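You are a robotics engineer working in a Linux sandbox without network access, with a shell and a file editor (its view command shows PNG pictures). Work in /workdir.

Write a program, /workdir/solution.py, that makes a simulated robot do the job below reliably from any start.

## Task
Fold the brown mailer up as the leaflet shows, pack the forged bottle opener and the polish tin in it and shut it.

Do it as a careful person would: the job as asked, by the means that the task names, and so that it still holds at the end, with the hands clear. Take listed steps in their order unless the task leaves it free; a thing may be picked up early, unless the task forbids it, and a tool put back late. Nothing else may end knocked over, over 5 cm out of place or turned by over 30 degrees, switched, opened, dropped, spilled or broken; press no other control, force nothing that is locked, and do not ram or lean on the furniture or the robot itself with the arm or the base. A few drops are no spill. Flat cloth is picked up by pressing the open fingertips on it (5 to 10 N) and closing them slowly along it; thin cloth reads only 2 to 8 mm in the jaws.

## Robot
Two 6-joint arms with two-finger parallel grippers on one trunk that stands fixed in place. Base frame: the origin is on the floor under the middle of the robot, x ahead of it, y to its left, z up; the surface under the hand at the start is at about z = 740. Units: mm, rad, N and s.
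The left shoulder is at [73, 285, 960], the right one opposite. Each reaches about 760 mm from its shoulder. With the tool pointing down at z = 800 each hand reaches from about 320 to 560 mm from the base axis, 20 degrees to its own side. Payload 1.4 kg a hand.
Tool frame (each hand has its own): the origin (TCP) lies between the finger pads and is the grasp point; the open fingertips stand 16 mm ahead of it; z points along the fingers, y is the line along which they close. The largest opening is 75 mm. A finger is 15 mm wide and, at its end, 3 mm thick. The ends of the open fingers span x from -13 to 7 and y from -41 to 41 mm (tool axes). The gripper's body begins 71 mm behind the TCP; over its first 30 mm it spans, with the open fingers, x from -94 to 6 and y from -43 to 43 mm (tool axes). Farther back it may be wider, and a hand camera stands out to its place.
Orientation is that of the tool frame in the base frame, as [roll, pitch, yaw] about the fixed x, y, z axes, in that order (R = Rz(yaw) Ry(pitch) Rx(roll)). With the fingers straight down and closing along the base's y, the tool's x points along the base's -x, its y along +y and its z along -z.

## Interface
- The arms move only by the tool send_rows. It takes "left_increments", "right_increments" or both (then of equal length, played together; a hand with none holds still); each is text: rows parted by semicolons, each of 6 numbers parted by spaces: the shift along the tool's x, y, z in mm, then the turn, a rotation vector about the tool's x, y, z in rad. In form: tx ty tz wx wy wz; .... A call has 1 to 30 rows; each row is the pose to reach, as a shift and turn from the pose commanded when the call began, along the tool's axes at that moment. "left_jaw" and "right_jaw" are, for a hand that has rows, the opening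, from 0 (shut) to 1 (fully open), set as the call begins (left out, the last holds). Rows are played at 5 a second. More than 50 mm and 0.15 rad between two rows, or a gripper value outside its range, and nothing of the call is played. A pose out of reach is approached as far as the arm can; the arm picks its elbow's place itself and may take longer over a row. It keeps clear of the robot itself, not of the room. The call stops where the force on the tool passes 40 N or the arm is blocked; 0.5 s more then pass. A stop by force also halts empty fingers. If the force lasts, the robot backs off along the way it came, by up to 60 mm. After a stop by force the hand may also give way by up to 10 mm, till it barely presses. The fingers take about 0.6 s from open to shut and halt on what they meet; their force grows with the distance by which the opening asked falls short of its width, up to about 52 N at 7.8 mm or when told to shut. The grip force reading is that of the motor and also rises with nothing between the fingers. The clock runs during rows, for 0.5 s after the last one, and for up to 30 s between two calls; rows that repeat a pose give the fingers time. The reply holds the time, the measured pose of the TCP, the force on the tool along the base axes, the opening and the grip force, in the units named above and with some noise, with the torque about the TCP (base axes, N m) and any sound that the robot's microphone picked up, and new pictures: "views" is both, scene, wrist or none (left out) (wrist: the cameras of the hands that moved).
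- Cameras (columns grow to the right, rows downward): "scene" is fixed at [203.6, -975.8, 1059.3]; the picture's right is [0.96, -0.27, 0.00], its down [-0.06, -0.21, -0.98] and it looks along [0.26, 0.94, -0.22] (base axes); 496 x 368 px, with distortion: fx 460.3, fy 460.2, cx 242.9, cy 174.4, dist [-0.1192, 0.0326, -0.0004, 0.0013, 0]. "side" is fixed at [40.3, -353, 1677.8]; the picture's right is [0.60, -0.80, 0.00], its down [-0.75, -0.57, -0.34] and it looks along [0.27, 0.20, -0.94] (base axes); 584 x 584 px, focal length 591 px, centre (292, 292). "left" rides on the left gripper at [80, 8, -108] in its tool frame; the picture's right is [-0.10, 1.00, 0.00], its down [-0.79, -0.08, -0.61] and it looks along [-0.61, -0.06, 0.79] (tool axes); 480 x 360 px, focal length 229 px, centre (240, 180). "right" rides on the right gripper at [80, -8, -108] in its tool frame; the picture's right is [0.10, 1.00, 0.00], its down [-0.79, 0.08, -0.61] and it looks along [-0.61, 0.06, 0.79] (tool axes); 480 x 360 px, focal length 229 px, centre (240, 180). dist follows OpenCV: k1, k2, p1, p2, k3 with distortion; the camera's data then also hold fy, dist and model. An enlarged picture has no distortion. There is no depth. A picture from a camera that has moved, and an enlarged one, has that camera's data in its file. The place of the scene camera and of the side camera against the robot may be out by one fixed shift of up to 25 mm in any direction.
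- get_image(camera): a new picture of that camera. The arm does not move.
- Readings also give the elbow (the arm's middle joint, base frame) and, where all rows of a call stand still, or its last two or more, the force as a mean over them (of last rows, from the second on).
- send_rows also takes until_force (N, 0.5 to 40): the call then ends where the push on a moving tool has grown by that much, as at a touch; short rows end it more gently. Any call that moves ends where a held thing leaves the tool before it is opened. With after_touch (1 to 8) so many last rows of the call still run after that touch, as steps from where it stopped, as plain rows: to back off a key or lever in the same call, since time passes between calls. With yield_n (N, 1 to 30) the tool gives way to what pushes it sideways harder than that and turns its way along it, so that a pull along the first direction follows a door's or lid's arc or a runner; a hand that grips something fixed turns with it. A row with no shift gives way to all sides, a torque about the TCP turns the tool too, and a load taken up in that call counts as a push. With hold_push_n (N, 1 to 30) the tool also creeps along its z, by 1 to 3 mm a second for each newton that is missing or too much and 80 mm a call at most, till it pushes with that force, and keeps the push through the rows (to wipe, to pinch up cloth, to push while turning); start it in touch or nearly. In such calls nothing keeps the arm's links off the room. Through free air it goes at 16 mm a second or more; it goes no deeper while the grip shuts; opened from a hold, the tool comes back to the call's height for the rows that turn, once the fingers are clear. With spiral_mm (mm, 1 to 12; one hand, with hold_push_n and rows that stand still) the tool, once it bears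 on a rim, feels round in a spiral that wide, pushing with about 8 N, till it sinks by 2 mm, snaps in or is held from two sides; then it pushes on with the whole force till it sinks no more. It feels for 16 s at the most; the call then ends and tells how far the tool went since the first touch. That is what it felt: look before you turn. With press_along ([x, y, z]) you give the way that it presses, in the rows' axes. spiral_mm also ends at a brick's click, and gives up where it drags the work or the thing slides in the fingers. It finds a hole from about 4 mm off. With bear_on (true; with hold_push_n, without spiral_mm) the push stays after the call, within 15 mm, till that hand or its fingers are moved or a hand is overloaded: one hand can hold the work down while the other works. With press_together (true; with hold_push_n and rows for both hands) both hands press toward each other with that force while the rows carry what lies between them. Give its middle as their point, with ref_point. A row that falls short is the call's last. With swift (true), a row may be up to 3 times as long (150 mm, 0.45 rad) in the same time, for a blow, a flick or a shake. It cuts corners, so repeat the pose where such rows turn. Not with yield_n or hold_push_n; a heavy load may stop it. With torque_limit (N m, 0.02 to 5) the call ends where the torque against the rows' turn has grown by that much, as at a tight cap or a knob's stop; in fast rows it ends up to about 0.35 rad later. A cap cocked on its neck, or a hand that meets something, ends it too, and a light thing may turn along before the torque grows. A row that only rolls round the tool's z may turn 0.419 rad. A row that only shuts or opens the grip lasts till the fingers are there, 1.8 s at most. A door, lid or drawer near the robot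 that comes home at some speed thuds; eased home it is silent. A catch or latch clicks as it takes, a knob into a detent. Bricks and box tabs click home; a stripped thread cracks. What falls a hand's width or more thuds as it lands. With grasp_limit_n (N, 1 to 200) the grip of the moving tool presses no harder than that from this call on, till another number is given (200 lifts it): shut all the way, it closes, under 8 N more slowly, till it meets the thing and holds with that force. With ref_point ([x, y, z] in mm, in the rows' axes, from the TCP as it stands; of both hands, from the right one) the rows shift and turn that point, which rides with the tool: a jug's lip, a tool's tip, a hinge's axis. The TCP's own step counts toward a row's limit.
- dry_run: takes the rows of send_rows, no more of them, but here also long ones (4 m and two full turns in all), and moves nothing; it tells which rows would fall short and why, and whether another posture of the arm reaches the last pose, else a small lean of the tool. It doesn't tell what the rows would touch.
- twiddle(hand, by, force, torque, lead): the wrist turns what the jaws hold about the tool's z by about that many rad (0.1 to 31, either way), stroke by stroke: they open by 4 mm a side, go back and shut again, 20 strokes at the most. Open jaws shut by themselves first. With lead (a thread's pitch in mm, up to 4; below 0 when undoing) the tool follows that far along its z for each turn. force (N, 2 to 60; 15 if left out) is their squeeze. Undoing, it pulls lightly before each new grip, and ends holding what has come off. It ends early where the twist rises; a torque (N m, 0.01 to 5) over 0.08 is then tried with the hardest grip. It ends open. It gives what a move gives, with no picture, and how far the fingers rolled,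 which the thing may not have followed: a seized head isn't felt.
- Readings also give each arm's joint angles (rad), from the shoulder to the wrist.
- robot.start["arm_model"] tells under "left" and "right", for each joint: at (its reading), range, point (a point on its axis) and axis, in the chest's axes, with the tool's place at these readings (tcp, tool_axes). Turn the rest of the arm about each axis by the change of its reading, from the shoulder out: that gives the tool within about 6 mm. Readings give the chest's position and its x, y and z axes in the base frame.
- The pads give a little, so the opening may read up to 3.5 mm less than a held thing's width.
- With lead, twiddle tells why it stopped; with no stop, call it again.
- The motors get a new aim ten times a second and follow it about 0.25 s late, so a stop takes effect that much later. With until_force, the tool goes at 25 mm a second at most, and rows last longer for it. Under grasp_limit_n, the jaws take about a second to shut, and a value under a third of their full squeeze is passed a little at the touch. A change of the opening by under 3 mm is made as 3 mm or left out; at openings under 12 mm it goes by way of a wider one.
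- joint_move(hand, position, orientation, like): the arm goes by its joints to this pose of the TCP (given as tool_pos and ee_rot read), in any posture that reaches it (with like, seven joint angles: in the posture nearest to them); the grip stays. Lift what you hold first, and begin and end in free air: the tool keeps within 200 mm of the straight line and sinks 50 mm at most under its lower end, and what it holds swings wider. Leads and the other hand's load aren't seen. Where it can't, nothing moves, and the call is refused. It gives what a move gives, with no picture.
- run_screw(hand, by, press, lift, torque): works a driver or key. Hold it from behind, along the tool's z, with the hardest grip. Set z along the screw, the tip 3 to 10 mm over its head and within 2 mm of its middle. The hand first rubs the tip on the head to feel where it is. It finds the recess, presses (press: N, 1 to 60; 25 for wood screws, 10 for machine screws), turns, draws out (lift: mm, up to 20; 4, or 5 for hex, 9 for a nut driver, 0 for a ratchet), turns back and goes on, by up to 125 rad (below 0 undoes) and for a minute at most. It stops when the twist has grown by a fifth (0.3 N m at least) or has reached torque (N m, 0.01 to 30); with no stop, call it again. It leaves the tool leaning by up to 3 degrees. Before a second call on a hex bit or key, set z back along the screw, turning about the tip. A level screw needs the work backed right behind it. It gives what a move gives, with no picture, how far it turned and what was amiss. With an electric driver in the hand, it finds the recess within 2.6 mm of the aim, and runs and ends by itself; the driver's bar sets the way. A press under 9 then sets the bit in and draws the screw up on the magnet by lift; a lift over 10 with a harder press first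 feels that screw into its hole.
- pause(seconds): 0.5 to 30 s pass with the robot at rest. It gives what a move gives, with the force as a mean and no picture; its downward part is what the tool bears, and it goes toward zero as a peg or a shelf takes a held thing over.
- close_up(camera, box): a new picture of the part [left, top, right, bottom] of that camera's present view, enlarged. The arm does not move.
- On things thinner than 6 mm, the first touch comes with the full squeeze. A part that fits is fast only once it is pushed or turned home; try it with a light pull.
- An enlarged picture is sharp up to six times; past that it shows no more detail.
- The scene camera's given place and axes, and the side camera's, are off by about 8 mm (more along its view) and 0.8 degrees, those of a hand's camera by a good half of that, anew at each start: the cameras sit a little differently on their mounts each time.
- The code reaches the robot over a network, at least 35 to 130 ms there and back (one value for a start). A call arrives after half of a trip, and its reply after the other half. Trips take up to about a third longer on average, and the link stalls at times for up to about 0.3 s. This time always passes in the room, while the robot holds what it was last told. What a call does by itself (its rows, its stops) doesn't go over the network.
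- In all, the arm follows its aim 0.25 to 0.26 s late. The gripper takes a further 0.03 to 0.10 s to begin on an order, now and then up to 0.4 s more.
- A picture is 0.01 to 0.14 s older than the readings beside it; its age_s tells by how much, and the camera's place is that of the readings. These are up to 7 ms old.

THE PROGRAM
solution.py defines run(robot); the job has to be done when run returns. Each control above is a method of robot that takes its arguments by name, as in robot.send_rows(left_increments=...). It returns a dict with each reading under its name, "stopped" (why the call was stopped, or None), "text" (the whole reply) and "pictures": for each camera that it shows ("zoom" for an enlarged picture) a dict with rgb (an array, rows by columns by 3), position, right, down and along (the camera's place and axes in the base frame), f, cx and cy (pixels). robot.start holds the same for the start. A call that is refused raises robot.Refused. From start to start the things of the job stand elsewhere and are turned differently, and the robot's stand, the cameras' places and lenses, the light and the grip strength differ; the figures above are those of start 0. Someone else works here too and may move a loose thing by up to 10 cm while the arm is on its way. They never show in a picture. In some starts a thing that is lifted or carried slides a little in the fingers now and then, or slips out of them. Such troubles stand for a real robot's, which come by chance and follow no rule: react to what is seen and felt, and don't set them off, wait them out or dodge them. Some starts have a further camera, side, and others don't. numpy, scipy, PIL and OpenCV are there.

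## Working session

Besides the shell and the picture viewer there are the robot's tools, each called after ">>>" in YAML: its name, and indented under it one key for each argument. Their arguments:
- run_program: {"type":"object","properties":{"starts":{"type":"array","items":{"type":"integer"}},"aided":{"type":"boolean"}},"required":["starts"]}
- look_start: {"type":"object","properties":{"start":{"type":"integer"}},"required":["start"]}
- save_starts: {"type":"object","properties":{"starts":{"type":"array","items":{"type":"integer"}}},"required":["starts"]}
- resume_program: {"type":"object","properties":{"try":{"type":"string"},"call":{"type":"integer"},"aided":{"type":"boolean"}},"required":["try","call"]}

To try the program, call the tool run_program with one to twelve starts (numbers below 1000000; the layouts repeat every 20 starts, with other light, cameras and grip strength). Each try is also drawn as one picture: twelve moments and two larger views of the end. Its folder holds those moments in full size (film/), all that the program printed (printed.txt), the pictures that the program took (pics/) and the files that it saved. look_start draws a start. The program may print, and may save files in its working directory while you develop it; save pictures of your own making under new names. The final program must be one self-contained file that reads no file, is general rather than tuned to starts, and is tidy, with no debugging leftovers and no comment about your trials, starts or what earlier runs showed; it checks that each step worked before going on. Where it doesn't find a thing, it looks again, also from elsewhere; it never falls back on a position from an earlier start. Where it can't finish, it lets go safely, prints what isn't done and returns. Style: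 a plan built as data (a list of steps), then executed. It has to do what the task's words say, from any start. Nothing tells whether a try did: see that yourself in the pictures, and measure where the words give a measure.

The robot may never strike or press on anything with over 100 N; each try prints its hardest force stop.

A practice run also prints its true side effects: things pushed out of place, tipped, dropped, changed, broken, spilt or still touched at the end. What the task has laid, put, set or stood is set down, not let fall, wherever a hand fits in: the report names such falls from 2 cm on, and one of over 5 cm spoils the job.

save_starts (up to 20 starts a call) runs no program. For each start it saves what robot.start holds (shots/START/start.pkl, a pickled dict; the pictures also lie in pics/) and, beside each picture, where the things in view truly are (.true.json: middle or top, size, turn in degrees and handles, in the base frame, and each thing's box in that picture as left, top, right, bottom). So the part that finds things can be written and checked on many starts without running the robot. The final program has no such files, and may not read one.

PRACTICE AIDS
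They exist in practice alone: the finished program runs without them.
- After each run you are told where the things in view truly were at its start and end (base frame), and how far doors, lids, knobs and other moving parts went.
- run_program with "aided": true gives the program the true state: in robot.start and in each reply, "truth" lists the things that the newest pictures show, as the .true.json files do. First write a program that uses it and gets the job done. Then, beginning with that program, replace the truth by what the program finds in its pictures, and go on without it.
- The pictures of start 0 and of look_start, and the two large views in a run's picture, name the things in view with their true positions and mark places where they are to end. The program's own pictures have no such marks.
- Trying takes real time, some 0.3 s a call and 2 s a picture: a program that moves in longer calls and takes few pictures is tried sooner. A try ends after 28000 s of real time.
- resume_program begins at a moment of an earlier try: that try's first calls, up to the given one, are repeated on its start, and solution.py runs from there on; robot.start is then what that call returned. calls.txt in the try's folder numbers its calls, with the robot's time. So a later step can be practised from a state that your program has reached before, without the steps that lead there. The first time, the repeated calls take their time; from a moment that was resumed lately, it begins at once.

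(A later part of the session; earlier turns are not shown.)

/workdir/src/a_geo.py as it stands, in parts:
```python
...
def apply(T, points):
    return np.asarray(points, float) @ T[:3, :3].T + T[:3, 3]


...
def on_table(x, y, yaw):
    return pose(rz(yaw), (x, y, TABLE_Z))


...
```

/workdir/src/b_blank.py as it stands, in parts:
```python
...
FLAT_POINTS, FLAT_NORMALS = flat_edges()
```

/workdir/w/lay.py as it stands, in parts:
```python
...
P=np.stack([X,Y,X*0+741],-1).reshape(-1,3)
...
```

```bash
cd /workdir && for f in dev/x28.py dev/x29.py dev/x30.py dev/x31.py dev/mock.py dev/shapes.py dev/clear.py sheet.py; do echo "#### $f"; cat $f; done; ls runs dev; cat runs/049*/say.txt runs/051*/say.txt runs/053*/say.txt
```

```text
#### dev/x28.py
exec(open('/workdir/dev/x25.py').read().split('def run')[0])
def pry(x,S,V=-25,pull=9):
    rig=x.rig; R=lean(-45,0,270); W=16
    def H(u,w): return hook(x.B,R,(u,V,w),W)
    def G(r,i,f=0):
        p=np.array([-151.2,1.5])+6.8*e2(r)+30*e2(r+i); d=e2(r+i); Rr=aim((-d[0],0,-d[1]),(0,-1,0))
        return (x.B@pose(Rr,np.array([p[0],V,p[1]])-16*Rr[:,2]),x.B[:3,:3]@(f*np.array([d[0],0,d[1]])))
    goto(rig,{'left':H(-222,50)[0]},{'left':W}); rig.move('left',H(-220,12),H(-217,4.5),step=12,rest=2); S('down')
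    rig.move('left',H(-200,4.5),H(-190,12),G(12,33),step=5); S('under')
    rig.move('left',G(12,33),jaw=0,rest=8,grasp_limit_n=25); S('pinch')
    rig.move('left',G(14,36,pull),G(28,37,pull),turn=4); S('70')
    rig.move('left',G(48,37,pull),turn=4,rest=2); S('105')
    rig.move('left',G(30,26,0),turn=6); rig.move('left',G(26,22,0),jaw=25,rest=6,grasp_limit_n=200); rig.move('left',G(26,22,0)[0]@shift(z=-45)); S('off')
def run(robot):
    x=X(robot,'/workdir/runs/045_start4/flap.pkl'); rig=x.rig
    try:
        RH=lean(46,20,-60); R=lean(0,-25,270)
        def S(t): x.snap(t,(-130,0,30),200)
        x.go('left',lean(-45,0,270),-235,-15,70,jaw=16)
        x.path('right',RH,(10,18,3),(10,18,40),(-130,35,40),step=20); x.press('right',RH,-130,35,(0,0,-22))
        pry(x,S)
        x.path('right',RH,(-130,35,3),(-120,35,40),(10,18,40),step=20); x.press('right',RH,10,18,(0,0,-20))
        x.go('left',R,-250,0,80,jaw=50); S('ready')
        x.keep('pried')
        w=roll(x,S,0,R)
        x.keep('pinched')
        x.path('left',R,(-95,0,w,0,0,-8),rest=3); S('down')
        x.path('left',R,(-95,0,w),jaw=30,rest=8); S('opened')
    finally: x.keep('end'); x.spy.save()
#### dev/x29.py
def roll(x,S,V=0,dv=-25):
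    rig=x.rig
    def G(p,du,W,f=(0,0)):
        R=ry(du)@lean(0,dv,270); s=np.sign(R[0,1]); c=np.array([0,s*W/2,16])
        return (x.B@pose(R,np.array([p[0],V,p[1]])-R@c),x.B[:3,:3]@np.array([f[0],0,f[1]]))
    def Q(o,a,b,r=30,off=3.5):
        return np.array([-98.2,1.5])+53*e2(o)+6.8*e2(o+a)+r*e2(o+a+b)+off*n2(o+a+b)
    def M(W,*g,**k):
        for i in range(2):
            if rig.move('left',*g,jaw=W,step=8,**k): break
    goto(rig,{'left':G((-225,50),-45,0)[0]},{'left':0}); rig.move('left',G((-212,14),-45,0),step=15)
    M(0,G((-190,11),-45,0),G((-168,10),-45,0),G(Q(10,40,15,10),-45,0,(1,2)),G(Q(25,38,15,10),-45,0,(1,2)),G(Q(45,35,12,10),-35,0,(2,1))); S('45')
    M(0,G(Q(65,35,12,10),-15,0,(2,0)),G(Q(80,35,12,12),0,0,(2,0))); S('80')
    if x.a['left outer wall']<60: raise Failed('outer')
    M(40,G(Q(85,38,14,15),0,40,(2,-1)),rest=2); S('85')
    M(40,G(Q(89,55,18,22),0,40,(1,-2)),G(Q(89,75,20),0,40,(1,-2)),G(Q(89,90,20),0,40,(1,-3))); S('110')
    x.keep('over')
    for b in (35,50,65):
        p=Q(89,90,b,off=1.5); W=p[0]+100; M(W,G(p,0,W,(3,-4))); S('%d'%b)
    rig.move('left',G((-95,20),0,0,(3,-2)),jaw=0,rest=8,grasp_limit_n=15); x.st('left'); S('pinched')
    x.keep('pinched')
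    rig.move('left',G((-95,20),0,0,(0,-8)),rest=3); S('down')
    rig.move('left',G((-95,20),0,0),jaw=30,rest=8); S('opened')
def run(robot):
    x=X(robot,'/workdir/runs/049_start4/pried.pkl'); rig=x.rig
    try:
        def S(t): x.snap(t,(-100,0,40),220,hands=['left'])
        roll(x,S)
    finally: x.keep('end'); x.spy.save()
#### dev/x30.py
def run(robot):
    x=X(robot,'/workdir/runs/051_start4/pinched.pkl'); rig=x.rig
    try:
        def S(t): x.snap(t,(-95,0,20),140,hands=['left']); say('   width',rig.arms['left'].width,rig.reply['left_finger_force'])
        def G(p,du,W,f=(0,0),V=0,dv=-25):
            R=ry(du)@lean(0,dv,270); s=np.sign(R[0,1]); c=np.array([0,s*W/2,16])
            return (x.B@pose(R,np.array([p[0],V,p[1]])-R@c),x.B[:3,:3]@np.array([f[0],0,f[1]]))
        rig.move('left',G((-92,26),0,0,(1,0)),rest=3); S('neutral')
        rig.move('left',G((-93,26),0,0,(1,4)),rest=3); S('up4')
        rig.move('left',G((-95,26),0,0,(1,2)),jaw=0,rest=6,grasp_limit_n=30); S('30N')
        rig.move('left',G((-95,26),0,0,(1,-8)),rest=3); S('down')
        x.keep('down')
        rig.move('left',G((-95,24),0,0),jaw=40,rest=8); S('opened')
    finally: x.keep('end'); x.spy.save()
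#### dev/x31.py
def run(robot):
    x=X(robot,'/workdir/runs/052_start4/down.pkl'); rig=x.rig
    try:
        def S(t): x.snap(t,(-95,0,10),120,hands=['left']); say('   width',rig.arms['left'].width,rig.reply['left_finger_force'])
        def G(p,du,W,f=(0,0),V=0,dv=-25):
            R=ry(du)@lean(0,dv,270); s=np.sign(R[0,1]); c=np.array([0,s*W/2,16])
            return (x.B@pose(R,np.array([p[0],V,p[1]])-R@c),x.B[:3,:3]@np.array([f[0],0,f[1]]))
        rig.move('left',G((-95,26),0,0,(0,-8)),jaw=0,rest=6,grasp_limit_n=12); S('12N')
        rig.move('left',G((-95,10),0,0,(0,-10)),rest=4,step=4); S('drag')
        rig.move('left',G((-95,6),0,0,(0,-6)),jaw=0,rest=6,grasp_limit_n=6); S('6N')
        rig.move('left',G((-95,6),0,0,(0,-6)),jaw=0,rest=6,grasp_limit_n=3); S('3N')
        x.keep('loose'); rig.move('left',G((-95,14),0,0,V=-28),jaw=0,rest=6,grasp_limit_n=6,step=6); S('slid')
        RH=lean(40,20,-60); RP=lean(45,32,-75)
        x.press('right',RH,10,18,(0,0,0)); x.path('right',RH,(10,18,70),step=15); x.path('right',RP,(-40,38,85),(-92,40,68),step=15); S('above')
        for f in (5,10,18):
            x.path('right',RP,(-91,40,56,0,0,-f),step=5,rest=3); S('press %d'%f); x.st('right')
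        rig.move('left',G((-95,14),0,0,V=-28),jaw=40,rest=8,grasp_limit_n=200); S('opened')
        x.path('right',RP,(-92,40,57),(-75,45,75),step=10); S('off')
    finally: x.keep('end'); x.spy.save()
#### dev/mock.py
"""Kinematic stand-in for the robot: lints a dev program for reach and clearances."""
import sys,pickle,glob,runpy,os,numpy as np
from scipy.spatial.transform import Rotation
G=runpy.run_path('/workdir/solution.py'); globals().update({k:v for k,v in G.items() if not k.startswith('__')})
exec(open('/workdir/dev/shapes.py').read())
class Mock:
    class Refused(Exception): pass
    def __init__(s,r):
        s.q={h:np.delete(r[h+'_joint angles'],2) for h in HANDS}; s.T={h:fk(h,s.q[h]) for h in HANDS}; s.w={h:r[h+'_width'] for h in HANDS}; s.pics=r.get('pictures') or {}; s.n=0; s.t=0; s.start=s.reply()
    def reply(s):
        r={'stopped':None,'text':'','pictures':{},'t':s.t}
        for h in HANDS:
            r.update({h+'_tool_pos':s.T[h][:3,3],h+'_ee_rot':Rotation.from_matrix(s.T[h][:3,:3]).as_euler('xyz'),h+'_joint angles':np.insert(s.q[h],2,0),h+'_width':s.w[h],h+'_contact_force':[0,0,40],h+'_finger_force':0})
        return r
    def send_rows(s,**k):
        s.n+=1; rows={h:[np.array(x.split(),float) for x in k[h+'_increments'].split(';')] for h in HANDS if h+'_increments' in k}
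        T0=dict(s.T); worst={}
        for h in rows:
            if h+'_jaw' in k: s.w[h]=k[h+'_jaw']*75
        for i in range(len(next(iter(rows.values())))):
            s.t+=.2
            for h in rows:
                T=T0[h]@pose(rotv(rows[h][i][3:]),rows[h][i][:3]); d=inv(s.T[h])@T
                if np.linalg.norm(d[:3,3])>50 or np.linalg.norm(logr(d[:3,:3]))>.15: print(s.n,'ROW TOO LONG',h,i)
                s.T[h]=T; s.q[h],e=ik(h,T,s.q[h])
                if e>1: worst['reach '+h]=-e
            S={h:spheres(h,s.q[h],s.w[h]) for h in HANDS}
            for name,d in [('arms',gap(S['left'],S['right']))]+[('plate '+h,plate_gap(S[h])) for h in rows]:
                if d<(24 if name=='arms' else 8): worst[name]=min(worst.get(name,99),round(d))
        s.t+=.6
        if worst: print('call',s.n,worst,{h:s.T[h][:3,3].round() for h in rows})
        return s.reply()
    def __getattr__(s,n): return lambda **k:s.reply()
d=sorted(glob.glob('/workdir/runs/%s*'%sys.argv[1]))[-1]; L=pickle.load(open(d+'/log.pkl','rb'))
os.makedirs('/tmp/m',exist_ok=True); os.chdir('/tmp/m')
if os.path.exists('say.txt'): os.remove('say.txt')
i=int(sys.argv[2])
while 'left_joint angles' not in L[i][2]: i-=1
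m=Mock(L[i][2])
try: run(m)
except G['Failed'] as e:
    import traceback; print('FAILED',e,[f.line[:150] for f in traceback.extract_tb(e.__traceback__) if f.name=='run'])
print('ok',m.n,'calls',round(m.t),'s')
#### dev/shapes.py
def hand_spheres(width):
    w=width/2; S=[]
    for s in (1,-1):
        S+=[(x,s*(w+1),13,3) for x in (-4,4)]+[(x,s*(w+3),0,4.5) for x in (-17,-7,3)]+[(x,s*(w+6),-17,7) for x in (-30,-15,0)]+[(x,s*(w+13),-42,13) for x in (-50,-28,-6)]
    S+=[(x,y,-69,11) for x in np.linspace(-83,-4,5) for y in np.linspace(-35,35,5)]
    S+=[(-44,0,z,32) for z in (-105,-135,-166)]
    S+=[(x,0,z,r) for x,z,r in ((0,-100,12),(25,-104,12),(50,-108,12),(72,-112,16),(90,-117,18))]
    return np.array(S,float)
def spheres(h,q,width):
    frames,axes,points=chain(h,q); T=frames[-1]@TOOL_ZERO; H=hand_spheres(width)
    S=[np.c_[apply(T,H[:,:3]),H[:,3]]]
    for a,b,r,n in ((points[1],points[2],42,6),(points[2],apply(frames[2],(140,0,324)),42,3),(apply(frames[2],(140,0,324)),points[3],32,7),(points[3],points[4],38,3)):
        S.append(np.c_[np.linspace(a,b,n),np.full(n,r)])
    return np.vstack(S+[np.r_[apply(frames[3],(399,0,379)),30]])
def gap(A,B): return (np.linalg.norm(A[:,None,:3]-B[None,:,:3],axis=2)-A[:,None,3]-B[None,:,3]).min()
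def plate_gap(S):
    S=S[S[:,2]<960]
    return (np.hypot(np.maximum(S[:,0]-160,0),np.maximum(S[:,2]-856,0))-S[:,3]).min()
#### dev/clear.py
"""Offline clearances: gripper against panels, table, plate and the other arm."""
from scipy.spatial import ConvexHull
exec(open('/workdir/dev/shapes.py').read())
def _pts():
    P={}
    for n,p in PANELS.items():
        o=np.array(p[3],float); u,v=np.meshgrid(np.arange(o[:,0].min(),o[:,0].max(),5),np.arange(o[:,1].min(),o[:,1].max(),5)); m=inside(p[3],u,v)
        q=np.vstack([np.c_[u[m],v[m]],edge_samples(p[3],3)[0],o]); P[n]=np.c_[q,np.full(len(q),1.5)]
    return P
_P=_pts(); _H={}; _C={}
def hulls(W):
    W=round(W)
    if W not in _H:
        parts=gripper_parts(W)+[np.array([(x,y,z) for x in (-14,72) for y in (-8,8) for z in (-96,-118)],float)]
        _H[W]=([ConvexHull(p).equations for p in parts],np.vstack(parts))
    return _H[W]
PARTN=['tip','finger','tip','finger','body','motor','camera','bracket']
def cloud(angles):
    k=tuple(sorted((a,round(b)) for a,b in angles.items()))
    if k not in _C:
        F=panel_frames(angles); _C[k]=(np.vstack([apply(F[n],p) for n,p in _P.items()]),np.concatenate([[n]*len(p) for n,p in _P.items()]))
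    return _C[k]
def clear(T,W,angles,skip=(),tips=True):
    """T: tool in the box frame. Least clearance to the panels, with names."""
    P,N=cloud(angles); m=~np.isin(N,skip) if skip else slice(None); p=apply(inv(T),P[m]); N=N[m]; best=(99,'','')
    for E,name in zip(hulls(W)[0],PARTN):
        if name=='tip' and not tips: continue
        d=(p@E[:,:3].T+E[:,3]).max(1)-1.5; i=d.argmin()
        if d[i]<best[0]: best=(round(d[i]),name,str(N[i]))
    V=hulls(W)[1]; w=apply(T,V[V[:,2]<0])[:,2].min()
    if w<best[0]: best=(round(w),'hand','table')
    return best
MU=np.diag([-1.,1,1,1]); MY=np.diag([1.,-1,1,1])
def own(h,T): return T if h=='left' else MU@T@MY
#### sheet.py
import sys,pickle,glob,cv2,numpy as np
def sheet(run,cols=4,sel=None,w=470,cams=None):
    d=sorted(glob.glob('/workdir/runs/%s*'%run))[-1]; L=pickle.load(open(d+'/log.pkl','rb')); ims=[]
    for i,(n,k,r,tag) in enumerate(L):
        if i==0: continue
        for c,p in (r.get('pictures') or {}).items():
            if cams and c not in cams: continue
            im=p['rgb'][:,:,::-1].astype('f4'); im=np.clip(im*125/im.mean()*.85,0,255).astype('u1'); s=w/im.shape[1]; im=cv2.resize(im,None,fx=s,fy=s,interpolation=cv2.INTER_AREA)
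            H=int(w*.75); o=np.zeros((H,w,3),'u1'); a=max(0,(im.shape[0]-H)//2); im=im[a:a+H]; o[:im.shape[0],:im.shape[1]]=im[:,:w]
            cv2.putText(o,'%d %s'%(len(ims),tag),(3,14),0,.5,(0,255,255),1); ims.append(o)
    print(d,len(ims))
    if sel: ims=[ims[i] for i in sel if -len(ims)<=i<len(ims)]
    while len(ims)%cols: ims.append(ims[0]*0)
    cv2.imwrite('/workdir/w/o.png',np.vstack([np.hstack(ims[i:i+cols]) for i in range(0,len(ims),cols)]))
if __name__=='__main__':
    a=sys.argv; sheet(a[1],int(a[2]) if len(a)>2 else 4,list(eval(a[3])) if len(a)>3 and a[3] else None,int(a[4]) if len(a)>4 else 400,a[5].split(',') if len(a)>5 else None)
dev:
base0.py
clear.py
devtools.py
e1.py
e2.py
e3.py
e4.py
e5.py
mock.py
shapes.py
x1.py
x10.py
x11.py
x12.py
x13.py
x14.py
x15.py
x16.py
x17.py
x18.py
x19.py
x2.py
x20.py
x21.py
x22.py
x23.py
x24.py
x25.py
x26.py
x27.py
x28.py
x29.py
x3.py
x30.py
x31.py
x4.py
x5.py
x6.py
x7.py
x8.py
x9.py

runs:
002_start8
003_start3
003_start4
004_start1
005_start1
005_start7
006_start1
007_start1
008_start4
009_start4
010_start4
011_start4
012_start4
013_start4
014_start4
015_start4
016_start4
017_start4
018_start4
019_start4
020_start4
021_start4
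022_start4
023_start4
024_start4
025_start4
026_start4
027_start4
028_start4
029_start4
030_start4
031_start4
032_start4
033_start4
034_start4
035_start4
036_start4
037_start4
038_start4
039_start4
040_start4
041_start4
042_start4
043_start4
044_start4
045_start4
046_start4
047_start4
048_start4
049_start4
050_start4
051_start4
052_start4
053_start4
press right [-132.2   31.5    9.4] push [  2.6   0.8 -21.4] read [  0.2  -0.9 -23.4] 0.0
down l[-210.  -29.   11.][-2. -0.  2.] r[-132.   31.   10.][  3.   1. -21.] [348.0, -42.0, 742.0] yaw -95 tilt 0 | front 83, Lfront ear 95, Linner 8, Lwall top 4
under l[-179.  -26.   20.][-4. -0.  4.] r[-132.   31.   10.][  3.   1. -21.] [348.0, -42.0, 742.0] yaw -95 tilt 0 | front 83, Lfront ear 95, Linner 20, Lwall top 14
pinch l[-178.  -26.   22.][-4.  0.  4.] r[-133.   31.   10.][  3.   1. -21.] [348.0, -42.0, 742.0] yaw -95 tilt 0 | front 83, Lfront ear 95, Linner 26, Lwall top 18
70 l[-170.  -25.   31.][-4. -0.  9.] r[-132.   32.    9.][  2.   1. -22.] [347.0, -41.0, 742.0] yaw -96 tilt 0 | front 83, Lfront ear 95, Linner 26, Lwall top 39
105 l[-157.  -27.   37.][-1.  0.  8.] r[-132.   31.   10.][  2.   1. -22.] [347.0, -41.0, 743.0] yaw -96 tilt 1 | back 2, front 83, Lfront ear 95, Linner 23, Lwall top 62
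off l[-208.  -29.   55.][-4.  0.  6.] r[-133.   31.   11.][  3.   1. -22.] [347.0, -41.0, 742.0] yaw -96 tilt 0 | front 83, Lfront ear 95, Linner 12, Lwall top 29
press right [ 7.1 17.4  8.3] push [  2.6   0.4 -19.1] read [ -0.6  -1.9 -21.9] 0.0
ready l[-249.   -2.   81.][-1. -1.  3.] r[ 7. 17.  8.][  3.   0. -19.] [344.0, -52.0, 741.0] yaw -94 tilt 0 | front 83, Lfront ear 95, Linner 9, Lwall top 23, Rfront ear -13
checkpoint pried 126
110 l[-86.  -6.  42.][-1.  0.  0.] r[-4. 19.  9.][  3.   0. -19.] [344.0, -52.0, 741.0] yaw -94 tilt 0 | front 83, Lfront ear 95, Linner 10, Louter 7, Lwall top 28, Rfront ear -13
 left [-89.2  -1.1  25.2] push [ 1.6  0.6 -2.2] read [ 0.5 -0.4 -0.1] 2.4
pinched l[-89.  -1.  25.][ 2.  1. -2.] r[-4. 19.  9.][  3.   0. -19.] [344.0, -52.0, 741.0] yaw -94 tilt 0 | front 83, Lfront ear 94, Linner 10, Louter 7, Lwall top 28, Rfront ear -13
checkpoint pinched 136
down l[-93.   3.  23.][-1. -2. -2.] r[-3. 19.  9.][  3.   0. -19.] [344.0, -52.0, 741.0] yaw -94 tilt 0 | front 86, Lfront ear 88, Linner 10, Louter 7, Lwall top 28, Rfront ear -13
opened l[-96.  -1.  23.][-0. -1.  2.] r[-3. 19.  9.][  3.   0. -19.] [344.0, -52.0, 741.0] yaw -94 tilt 0 | front 86, Lfront ear 88, Linner 10, Louter 7, Lwall top 28, Rfront ear -13
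checkpoint end 140
45 l[-137.   -1.   57.][-1. -1.  4.] [344.0, -52.0, 741.0] yaw -94 tilt 0 | front 83, Lfront ear 95, Linner 14, Louter 44, Lwall top 43, Rfront ear -13
80 l[-95.   1.  73.][ 1. -0. -0.] [344.0, -52.0, 741.0] yaw -94 tilt 0 | front 83, Lfront ear 95, Linner 14, Louter 80, Lwall top 43, Rfront ear -13
85 l[-101.    2.   74.][-0. -0.  1.] [344.0, -52.0, 741.0] yaw -94 tilt 0 | front 83, Lfront ear 95, Linner 16, Louter 88, Lwall top 44, Rfront ear -13
110 l[-81.   2.  50.][ 1. -0. -4.] [344.0, -52.0, 741.0] yaw -94 tilt 0 | front 83, Lfront ear 104, Linner 36, Louter 92, Lwall top 73, Rfront ear -13
checkpoint over 136
35 l[-80.   0.  40.][ 2. -0. -3.] [344.0, -52.0, 741.0] yaw -94 tilt 0 | front 83, Lfront ear 98, Linner 53, Louter 91, Lwall top 75, Rfront ear -13
50 l[-82.  -0.  33.][ 2. -0. -2.] [344.0, -52.0, 741.0] yaw -94 tilt 0 | front 84, Lfront ear 92, Linner 60, Louter 91, Lwall top 85, Rfront ear -13
65 l[-87.  -0.  28.][ 2. -0. -3.] [344.0, -52.0, 741.0] yaw -94 tilt 0 | front 84, Lfront ear 91, Linner 69, Louter 90, Lwall top 90, Rfront ear -13
 left [-88.6   1.2  26.9] push [  3.7   3.3 -11.9] read [  2.1   3.2 -15.3] 19.7
pinched l[-89.   1.  27.][  4.   3. -12.] [344.0, -52.0, 741.0] yaw -94 tilt 0 | front 84, Lfront ear 91, Linner 71, Louter 90, Lwall top 90, Rfront ear -13
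checkpoint pinched 144
down l[-86.   5.  27.][ -1.   1. -13.] [344.0, -52.0, 741.0] yaw -94 tilt 0 | front 84, Lfront ear 91, Linner 71, Louter 90, Lwall top 90, Rfront ear -13
opened l[-89.   1.  21.][-1.  0. -0.] [344.0, -52.0, 741.0] yaw -94 tilt 0 | front 84, Lfront ear 89, Linner 67, Louter 88, Lwall top 90, Rfront ear -13
checkpoint end 148
  ~~ 153 heard: click, click
12N l[-92.   4.  28.][-1. -1. -8.] [344.0, -52.0, 741.0] yaw -94 tilt 0 | front 88, Lfront ear 90, Linner 100, Louter 90, Lwall top 80, Rfront ear -13
   width 9.1 13.6
drag l[-91.   6.  13.][-1. -2. -9.] [344.0, -52.0, 741.0] yaw -94 tilt 0 | front 88, Lfront ear 90, Linner 98, Louter 90, Lwall top 83, Rfront ear -13
   width 9.1 13.4
6N l[-91.   5.   9.][-1. -1. -6.] [344.0, -52.0, 741.0] yaw -94 tilt 0 | front 88, Lfront ear 90, Linner 98, Louter 90, Lwall top 83, Rfront ear -13
   width 9.4 6.6
3N l[-91.   5.   9.][-1. -1. -6.] [344.0, -52.0, 741.0] yaw -94 tilt 0 | front 88, Lfront ear 90, Linner 98, Louter 90, Lwall top 83, Rfront ear -13
   width 9.4 7.0
checkpoint loose 160
slid l[-88. -22.  11.][-4. -5. 13.] [331.0, -55.0, 741.0] yaw -88 tilt 0 | front 88, Lfront ear 90, Linner 98, Louter 90, Lwall top 83, Rfront ear -13
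   width 10.3 7.8
press right [ 7.4 16.1  7.4] push [ 0.9  0.1 -0.5] read [-0.6  2.1 -0.4] 0.0
above l[-98.  -5.  12.][-1. -1.  4.] [318.0, -51.0, 742.0] yaw -93 tilt 0 | front 88, Lback ear 1, Lfront ear 90, Linner 98, Llid wing 1, Louter 90, Lwall top 83, Rfront ear -13
   width 9.4 2.2
press 5 l[-94.  -0.  12.][-1. -1.  4.] [317.0, -50.0, 742.0] yaw -93 tilt 0 | front 88, Lback ear 1, Lfront ear 90, Linner 98, Llid wing 1, Louter 90, Lwall top 83, Rfront ear -13
   width 9.4 2.7
 right [-93.1  42.   59.9] push [ 1.1 -0.  -4.7] read [-0.4  1.  -5.8] 0.0
press 10 l[-93.  -0.  12.][-1. -1.  4.] [317.0, -50.0, 741.0] yaw -93 tilt 0 | front 88, Lback ear 1, Lfront ear 90, Linner 98, Llid wing 1, Louter 90, Lwall top 83, Rfront ear -13
   width 9.4 2.8
 right [-93.2  42.   61.7] push [  0.9  -0.6 -10.5] read [  0.9  -1.  -10.6] 0.0
press 18 l[-93.  -0.  12.][-1. -1.  4.] [317.0, -50.0, 741.0] yaw -93 tilt 0 | front 88, Lback ear 1, Lfront ear 90, Linner 92, Llid wing 1, Louter 90, Lwall top 89, Rfront ear -13
   width 9.6 3.0
 right [-93.7  41.2  62.1] push [  1.7   0.1 -17.8] read [  2.   -2.9 -17.3] 0.0
  !! 173 None ["left hand out of reach, approached as far as the arm can: row 1 (row 1: the arm would meet the robot's body; short by 10.0 mm and 0.0 rad)"]
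opened l[-94.  -5.  13.][ 0.  0. -0.] [317.0, -50.0, 741.0] yaw -93 tilt 0 | front 88, Lback ear 1, Lfront ear 90, Linner 88, Llid wing 1, Louter 90, Lwall top 92, Rfront ear -13
   width 39.6 0.1
off l[-91.  -2.  14.][-1. -1.  1.] [323.0, -64.0, 753.0] yaw -96 tilt 10 | front 88, Lback ear 1, Lfront ear 90, Linner 88, Llid wing 1, Louter 89, Lwall top 91, Router 1
   width 39.6 0.1
checkpoint end 176
```

View /workdir/start0/pics/000_side.png

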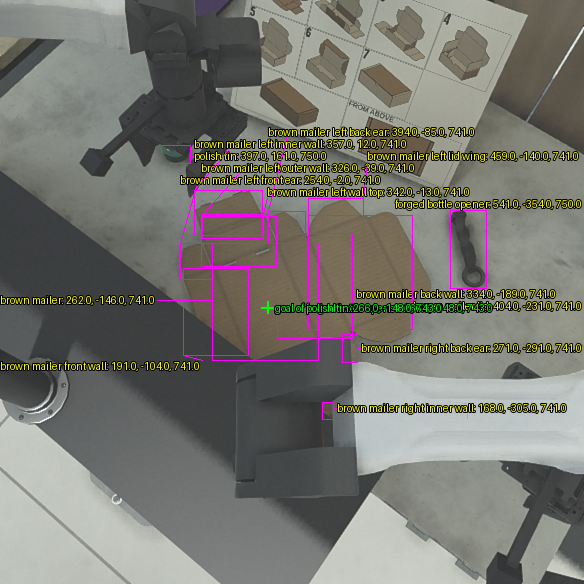

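```bash
cd /workdir && cat runs/*/say.txt | grep '!!' | sed 's/^ *!! [0-9]* //' | sed 's/[0-9.]\+/N/g' | sort | uniq -c | sort -rn | cut -c1-330; python3 - <<'E'
import pickle,glob
for d in sorted(glob.glob('runs/0[345]*/log.pkl')):
    for n,k,r,t in pickle.load(open(d,'rb')):
        if r.get('stopped') and 'left the' in str(r['stopped'])+r['text']:
            print(d,r['stopped']); print(r['text']); raise SystemExit
E
tail -5 runs/053*/calls.txt; cat w/lay.py | head -30; cat shots/4/pics/000_side.true.json 2>/dev/null | head -c 1500
```

```text
     15 None ["right hand out of reach, approached as far as the arm can: row N (row N: the arm would meet the robot's body; short by N mm and N rad)"]
      6 None ['left hand out of reach, approached as far as the arm can: row N (row N: the arm would meet the other arm; short by N mm and N rad)']
      5 stopped in row N (left hand): the force on the tool passed its limit at N N (the readings are from after the stop); the commanded pose is now the measured one []
      5 None ['right hand out of reach, approached as far as the arm can: row N (row N: the arm would meet the other arm; short by N mm and N rad)']
      4 None ["left hand out of reach, approached as far as the arm can: row N (row N: the arm would meet the robot's body; short by N mm and N rad)"]
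      2 stopped in row N (right hand): the force on the tool passed its limit at N N (the readings are from after the stop); the commanded pose is now the measured one []
      1 stopped in row N (left hand): the held thing left the tool; the commanded pose is now the measured one []
      1 None ['left hand out of reach, approached as far as the arm can: row N (row N: the arm would meet the other arm; short by N mm and N rad)', 'right hand out of reach, approached as far as the arm can: row N (row N: the arm would meet the other arm; short by N mm and N rad)']
runs/032_start4/log.pkl stopped in row 2 (left hand): the held thing left the tool; the commanded pose is now the measured one
t: 189.3
left_tool_pos: [347.8, 40.2, 785.5]
left_ee_rot: [-3.078, 0.422, -3.138]
left_contact_force: [-0.2, 0.0, 2.3]
left_moment: [-0.08, -0.04, -0.03]
left_width: 22.8
left_finger_force: 11.8
left_joint angles: [0.764, 0.497, 0.0, 2.04, 0.248, 1.812, 0.71]
left_elbow: [164.9, 199.0, 1191.9]
right_tool_pos: [356.4, -55.8, 753.7]
right_ee_rot: [2.403, 0.047, -2.774]
right_contact_force: [-0.4, -0.8, 1.5]
right_moment: [0.05, 0.0, -0.03]
right_width: 0.0
right_finger_force: 43.1
right_joint angles: [0.391, 0.862, 0.0, 1.738, 0.473, 0.834, 0.03]
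right_elbow: [263.9, -215.9, 1132.0]
left joints allow a turn about the tool's z of: [2.967, -1.222]
chest position: [-0.1, 0.0, 960.0]
chest axes: [[1.0, 0.0, 0.0], [0.0, 1.0, 0.0], [0.0, 0.0, 1.0]]
stopped in row 2 (left hand): the held thing left the tool; the commanded pose is now the measured one
172 270.2 s close_up
173 271.5 s send_rows
174 271.5 s close_up
175 273.7 s send_rows
176 273.7 s close_up
import sys; sys.path.insert(0,'w')
from flat import *
ims=[]
Y,X=np.meshgrid(np.arange(600,-600,-3.2),np.arange(900,50,-3.2))
P=np.stack([X,Y,X*0+741],-1).reshape(-1,3)
for i in range(20):
    s=pickle.load(open('shots/%d/start.pkl'%i,'rb')); p=s['pictures']['side']
    x,z=proj(p,campose(p),P); x=x.reshape(X.shape+(2,)).astype('f4')
    im=cv2.remap(p['rgb'][:,:,::-1].copy(),x[...,0],x[...,1],cv2.INTER_LINEAR)
    for a in range(100,900,100):
        for b in range(-500,600,100): cv2.circle(im,(int((600-b)/3.2),int((900-a)/3.2)),2 if (a,b)==(400,0) else 1,(0,0,255) if b==0 else (0,255,0),-1)
    cv2.putText(im,str(i),(5,25),0,0.8,(0,255,255),2); ims.append(im)
cv2.imwrite('w/o.png',np.vstack([np.hstack(ims[r*5:r*5+5]) for r in range(4)]))
{"time_s": 0.0, "things": [{"name": "brown mailer", "centre": [350.0, -43.0, 741.0], "size": [196.0, 113.0, 3.0], "yaw": -95.0, "tilt": 0, "foot_top_z": [740.0, 743.0], "box": [141, 264, 286, 404]}, {"name": "forged bottle opener", "centre": [582.0, -356.0, 750.0], "size": [133.0, 38.0, 21.0], "yaw": -98.0, "tilt": 0, "foot_top_z": [740.0, 761.0], "box": [434, 298, 507, 369]}, {"name": "brown mailer inside", "top": [354.0, -43.0, 743.0], "size": [152.0, 86.0], "yaw": -95.0}, {"name": "polish tin", "centre": [524.0, 154.0, 750.0], "size": [50.0, 50.0, 20.0], "yaw": -44.0, "tilt": 0, "foot_top_z": [740.0, 760.0], "box": [168, 155, 200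, 188]}, {"name": "brown mailer left inner wall", "centre": [365.0, 141.0, 741.0], "handles": [[366.0, 159.0, 741.0]], "moves": "turns", "axis": [1.0, -0.08, 0.0], "pivot": [363.0, 115.0, 741.0], "now": 0.0, "shut_open": [90.0, 0.0], "box": [93, 221, 163, 291]}, {"name": "brown mailer right inner wall", "centre": [335.0, -227.0, 741.0], "handles": [[333.0, -245.0, 741.0]], "moves": "turns", "axis": [-1.0, 0.08, 0.0], "pivot": [337.0, -201.0, 741.0], "now": 0.0, "shut_open": [90.0, 0.0], "box": [267, 376, 339, 451]}, {"name": "brown mailer left wall top", "centre": [362.0, 111.0, 741.0], "moves": "turns", "axis": [1.0, -0.08, 0.0], "pivot": [362.0, 108.0, 741.0], "now": 0.0, "shut_open": [90.0, 0.0], "box": [115, 241, 166, 293]}, {"name": "brown mailer right wall top", "centre": [337.0, -197.0, 741.0], "moves": "turns", "axis": [-1.0, 0.08, 0.0], "p
```

```bash
cd /workdir && python3 - <<'E'
import json,glob,numpy as np,runpy
exec(open('src/a_geo.py').read()); exec(open('src/b_blank.py').read())
for i in range(20):
    T={}
    for f in glob.glob('shots/%d/pics/*.true.json'%i):
        for t in json.load(open(f))['things']: T[t['name']]=t
    m=T['brown mailer']; B=on_table(*m['centre'][:2],m['yaw']); P=apply(B,FLAT_POINTS)
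    print(i,m['centre'][:2],m['yaw'],'x %.0f..%.0f'%(P[:,0].min(),P[:,0].max()),'tin',T['polish tin']['centre'][:2],'op',T['forged bottle opener']['centre'][:2],T['forged bottle opener']['yaw'], [k for k in T if 'mailer' not in k and k not in('polish tin','forged bottle opener')])
E
python3 w/lay.py
```

```text
0 [262.0, -146.0] -121.0 x 109..523 tin [397.0, 161.0] op [541.0, -354.0] -134.0 []
1 [429.0, 12.0] -115.0 x 283..696 tin [615.0, 225.0] op [604.0, -256.0] 82.0 []
2 [340.0, 3.0] -109.0 x 202..611 tin [529.0, 232.0] op [543.0, -180.0] -156.0 []
3 [386.0, -96.0] -91.0 x 275..652 tin [527.0, 222.0] op [577.0, -291.0] 169.0 []
4 [350.0, -43.0] -95.0 x 233..619 tin [524.0, 154.0] op [582.0, -356.0] -98.0 []
5 [343.0, 93.0] -121.0 x 190..604 tin [476.0, 359.0] op [511.0, -217.0] -103.0 []
6 [508.0, 122.0] 79.0 x 236..634 tin [617.0, 431.0] op [523.0, -261.0] -133.0 []
7 [357.0, -27.0] -95.0 x 240..626 tin [462.0, 273.0] op [454.0, -224.0] -110.0 []
8 [374.0, 99.0] -58.0 x 219..633 tin [710.0, 210.0] op [540.0, -219.0] 145.0 []
9 [349.0, 1.0] -55.0 x 190..604 tin [275.0, 334.0] op [564.0, -407.0] -67.0 []
10 [275.0, -103.0] -58.0 x 120..534 tin [292.0, 208.0] op [425.0, -325.0] -113.0 []
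11 [401.0, 85.0] 75.0 x 129..533 tin [342.0, 327.0] op [366.0, -226.0] 132.0 []
12 [346.0, -82.0] -125.0 x 187..601 tin [316.0, 227.0] op [357.0, -339.0] 31.0 []
13 [419.0, 140.0] -122.0 x 264..678 tin [622.0, 400.0] op [497.0, -238.0] -73.0 []
14 [334.0, -61.0] -73.0 x 199..606 tin [304.0, 308.0] op [376.0, -364.0] -136.0 []
15 [355.0, -3.0] -125.0 x 196..610 tin [284.0, 318.0] op [337.0, -317.0] -11.0 []
16 [290.0, -8.0] -96.0 x 172..560 tin [353.0, 273.0] op [375.0, -376.0] -163.0 []
17 [316.0, 44.0] -97.0 x 197..586 tin [478.0, 300.0] op [302.0, -338.0] 132.0 []
18 [315.0, 104.0] -107.0 x 180..587 tin [509.0, 340.0] op [204.0, -232.0] -86.0 []
19 [286.0, -60.0] -116.0 x 138..552 tin [398.0, 396.0] op [241.0, -283.0] 164.0 []
```

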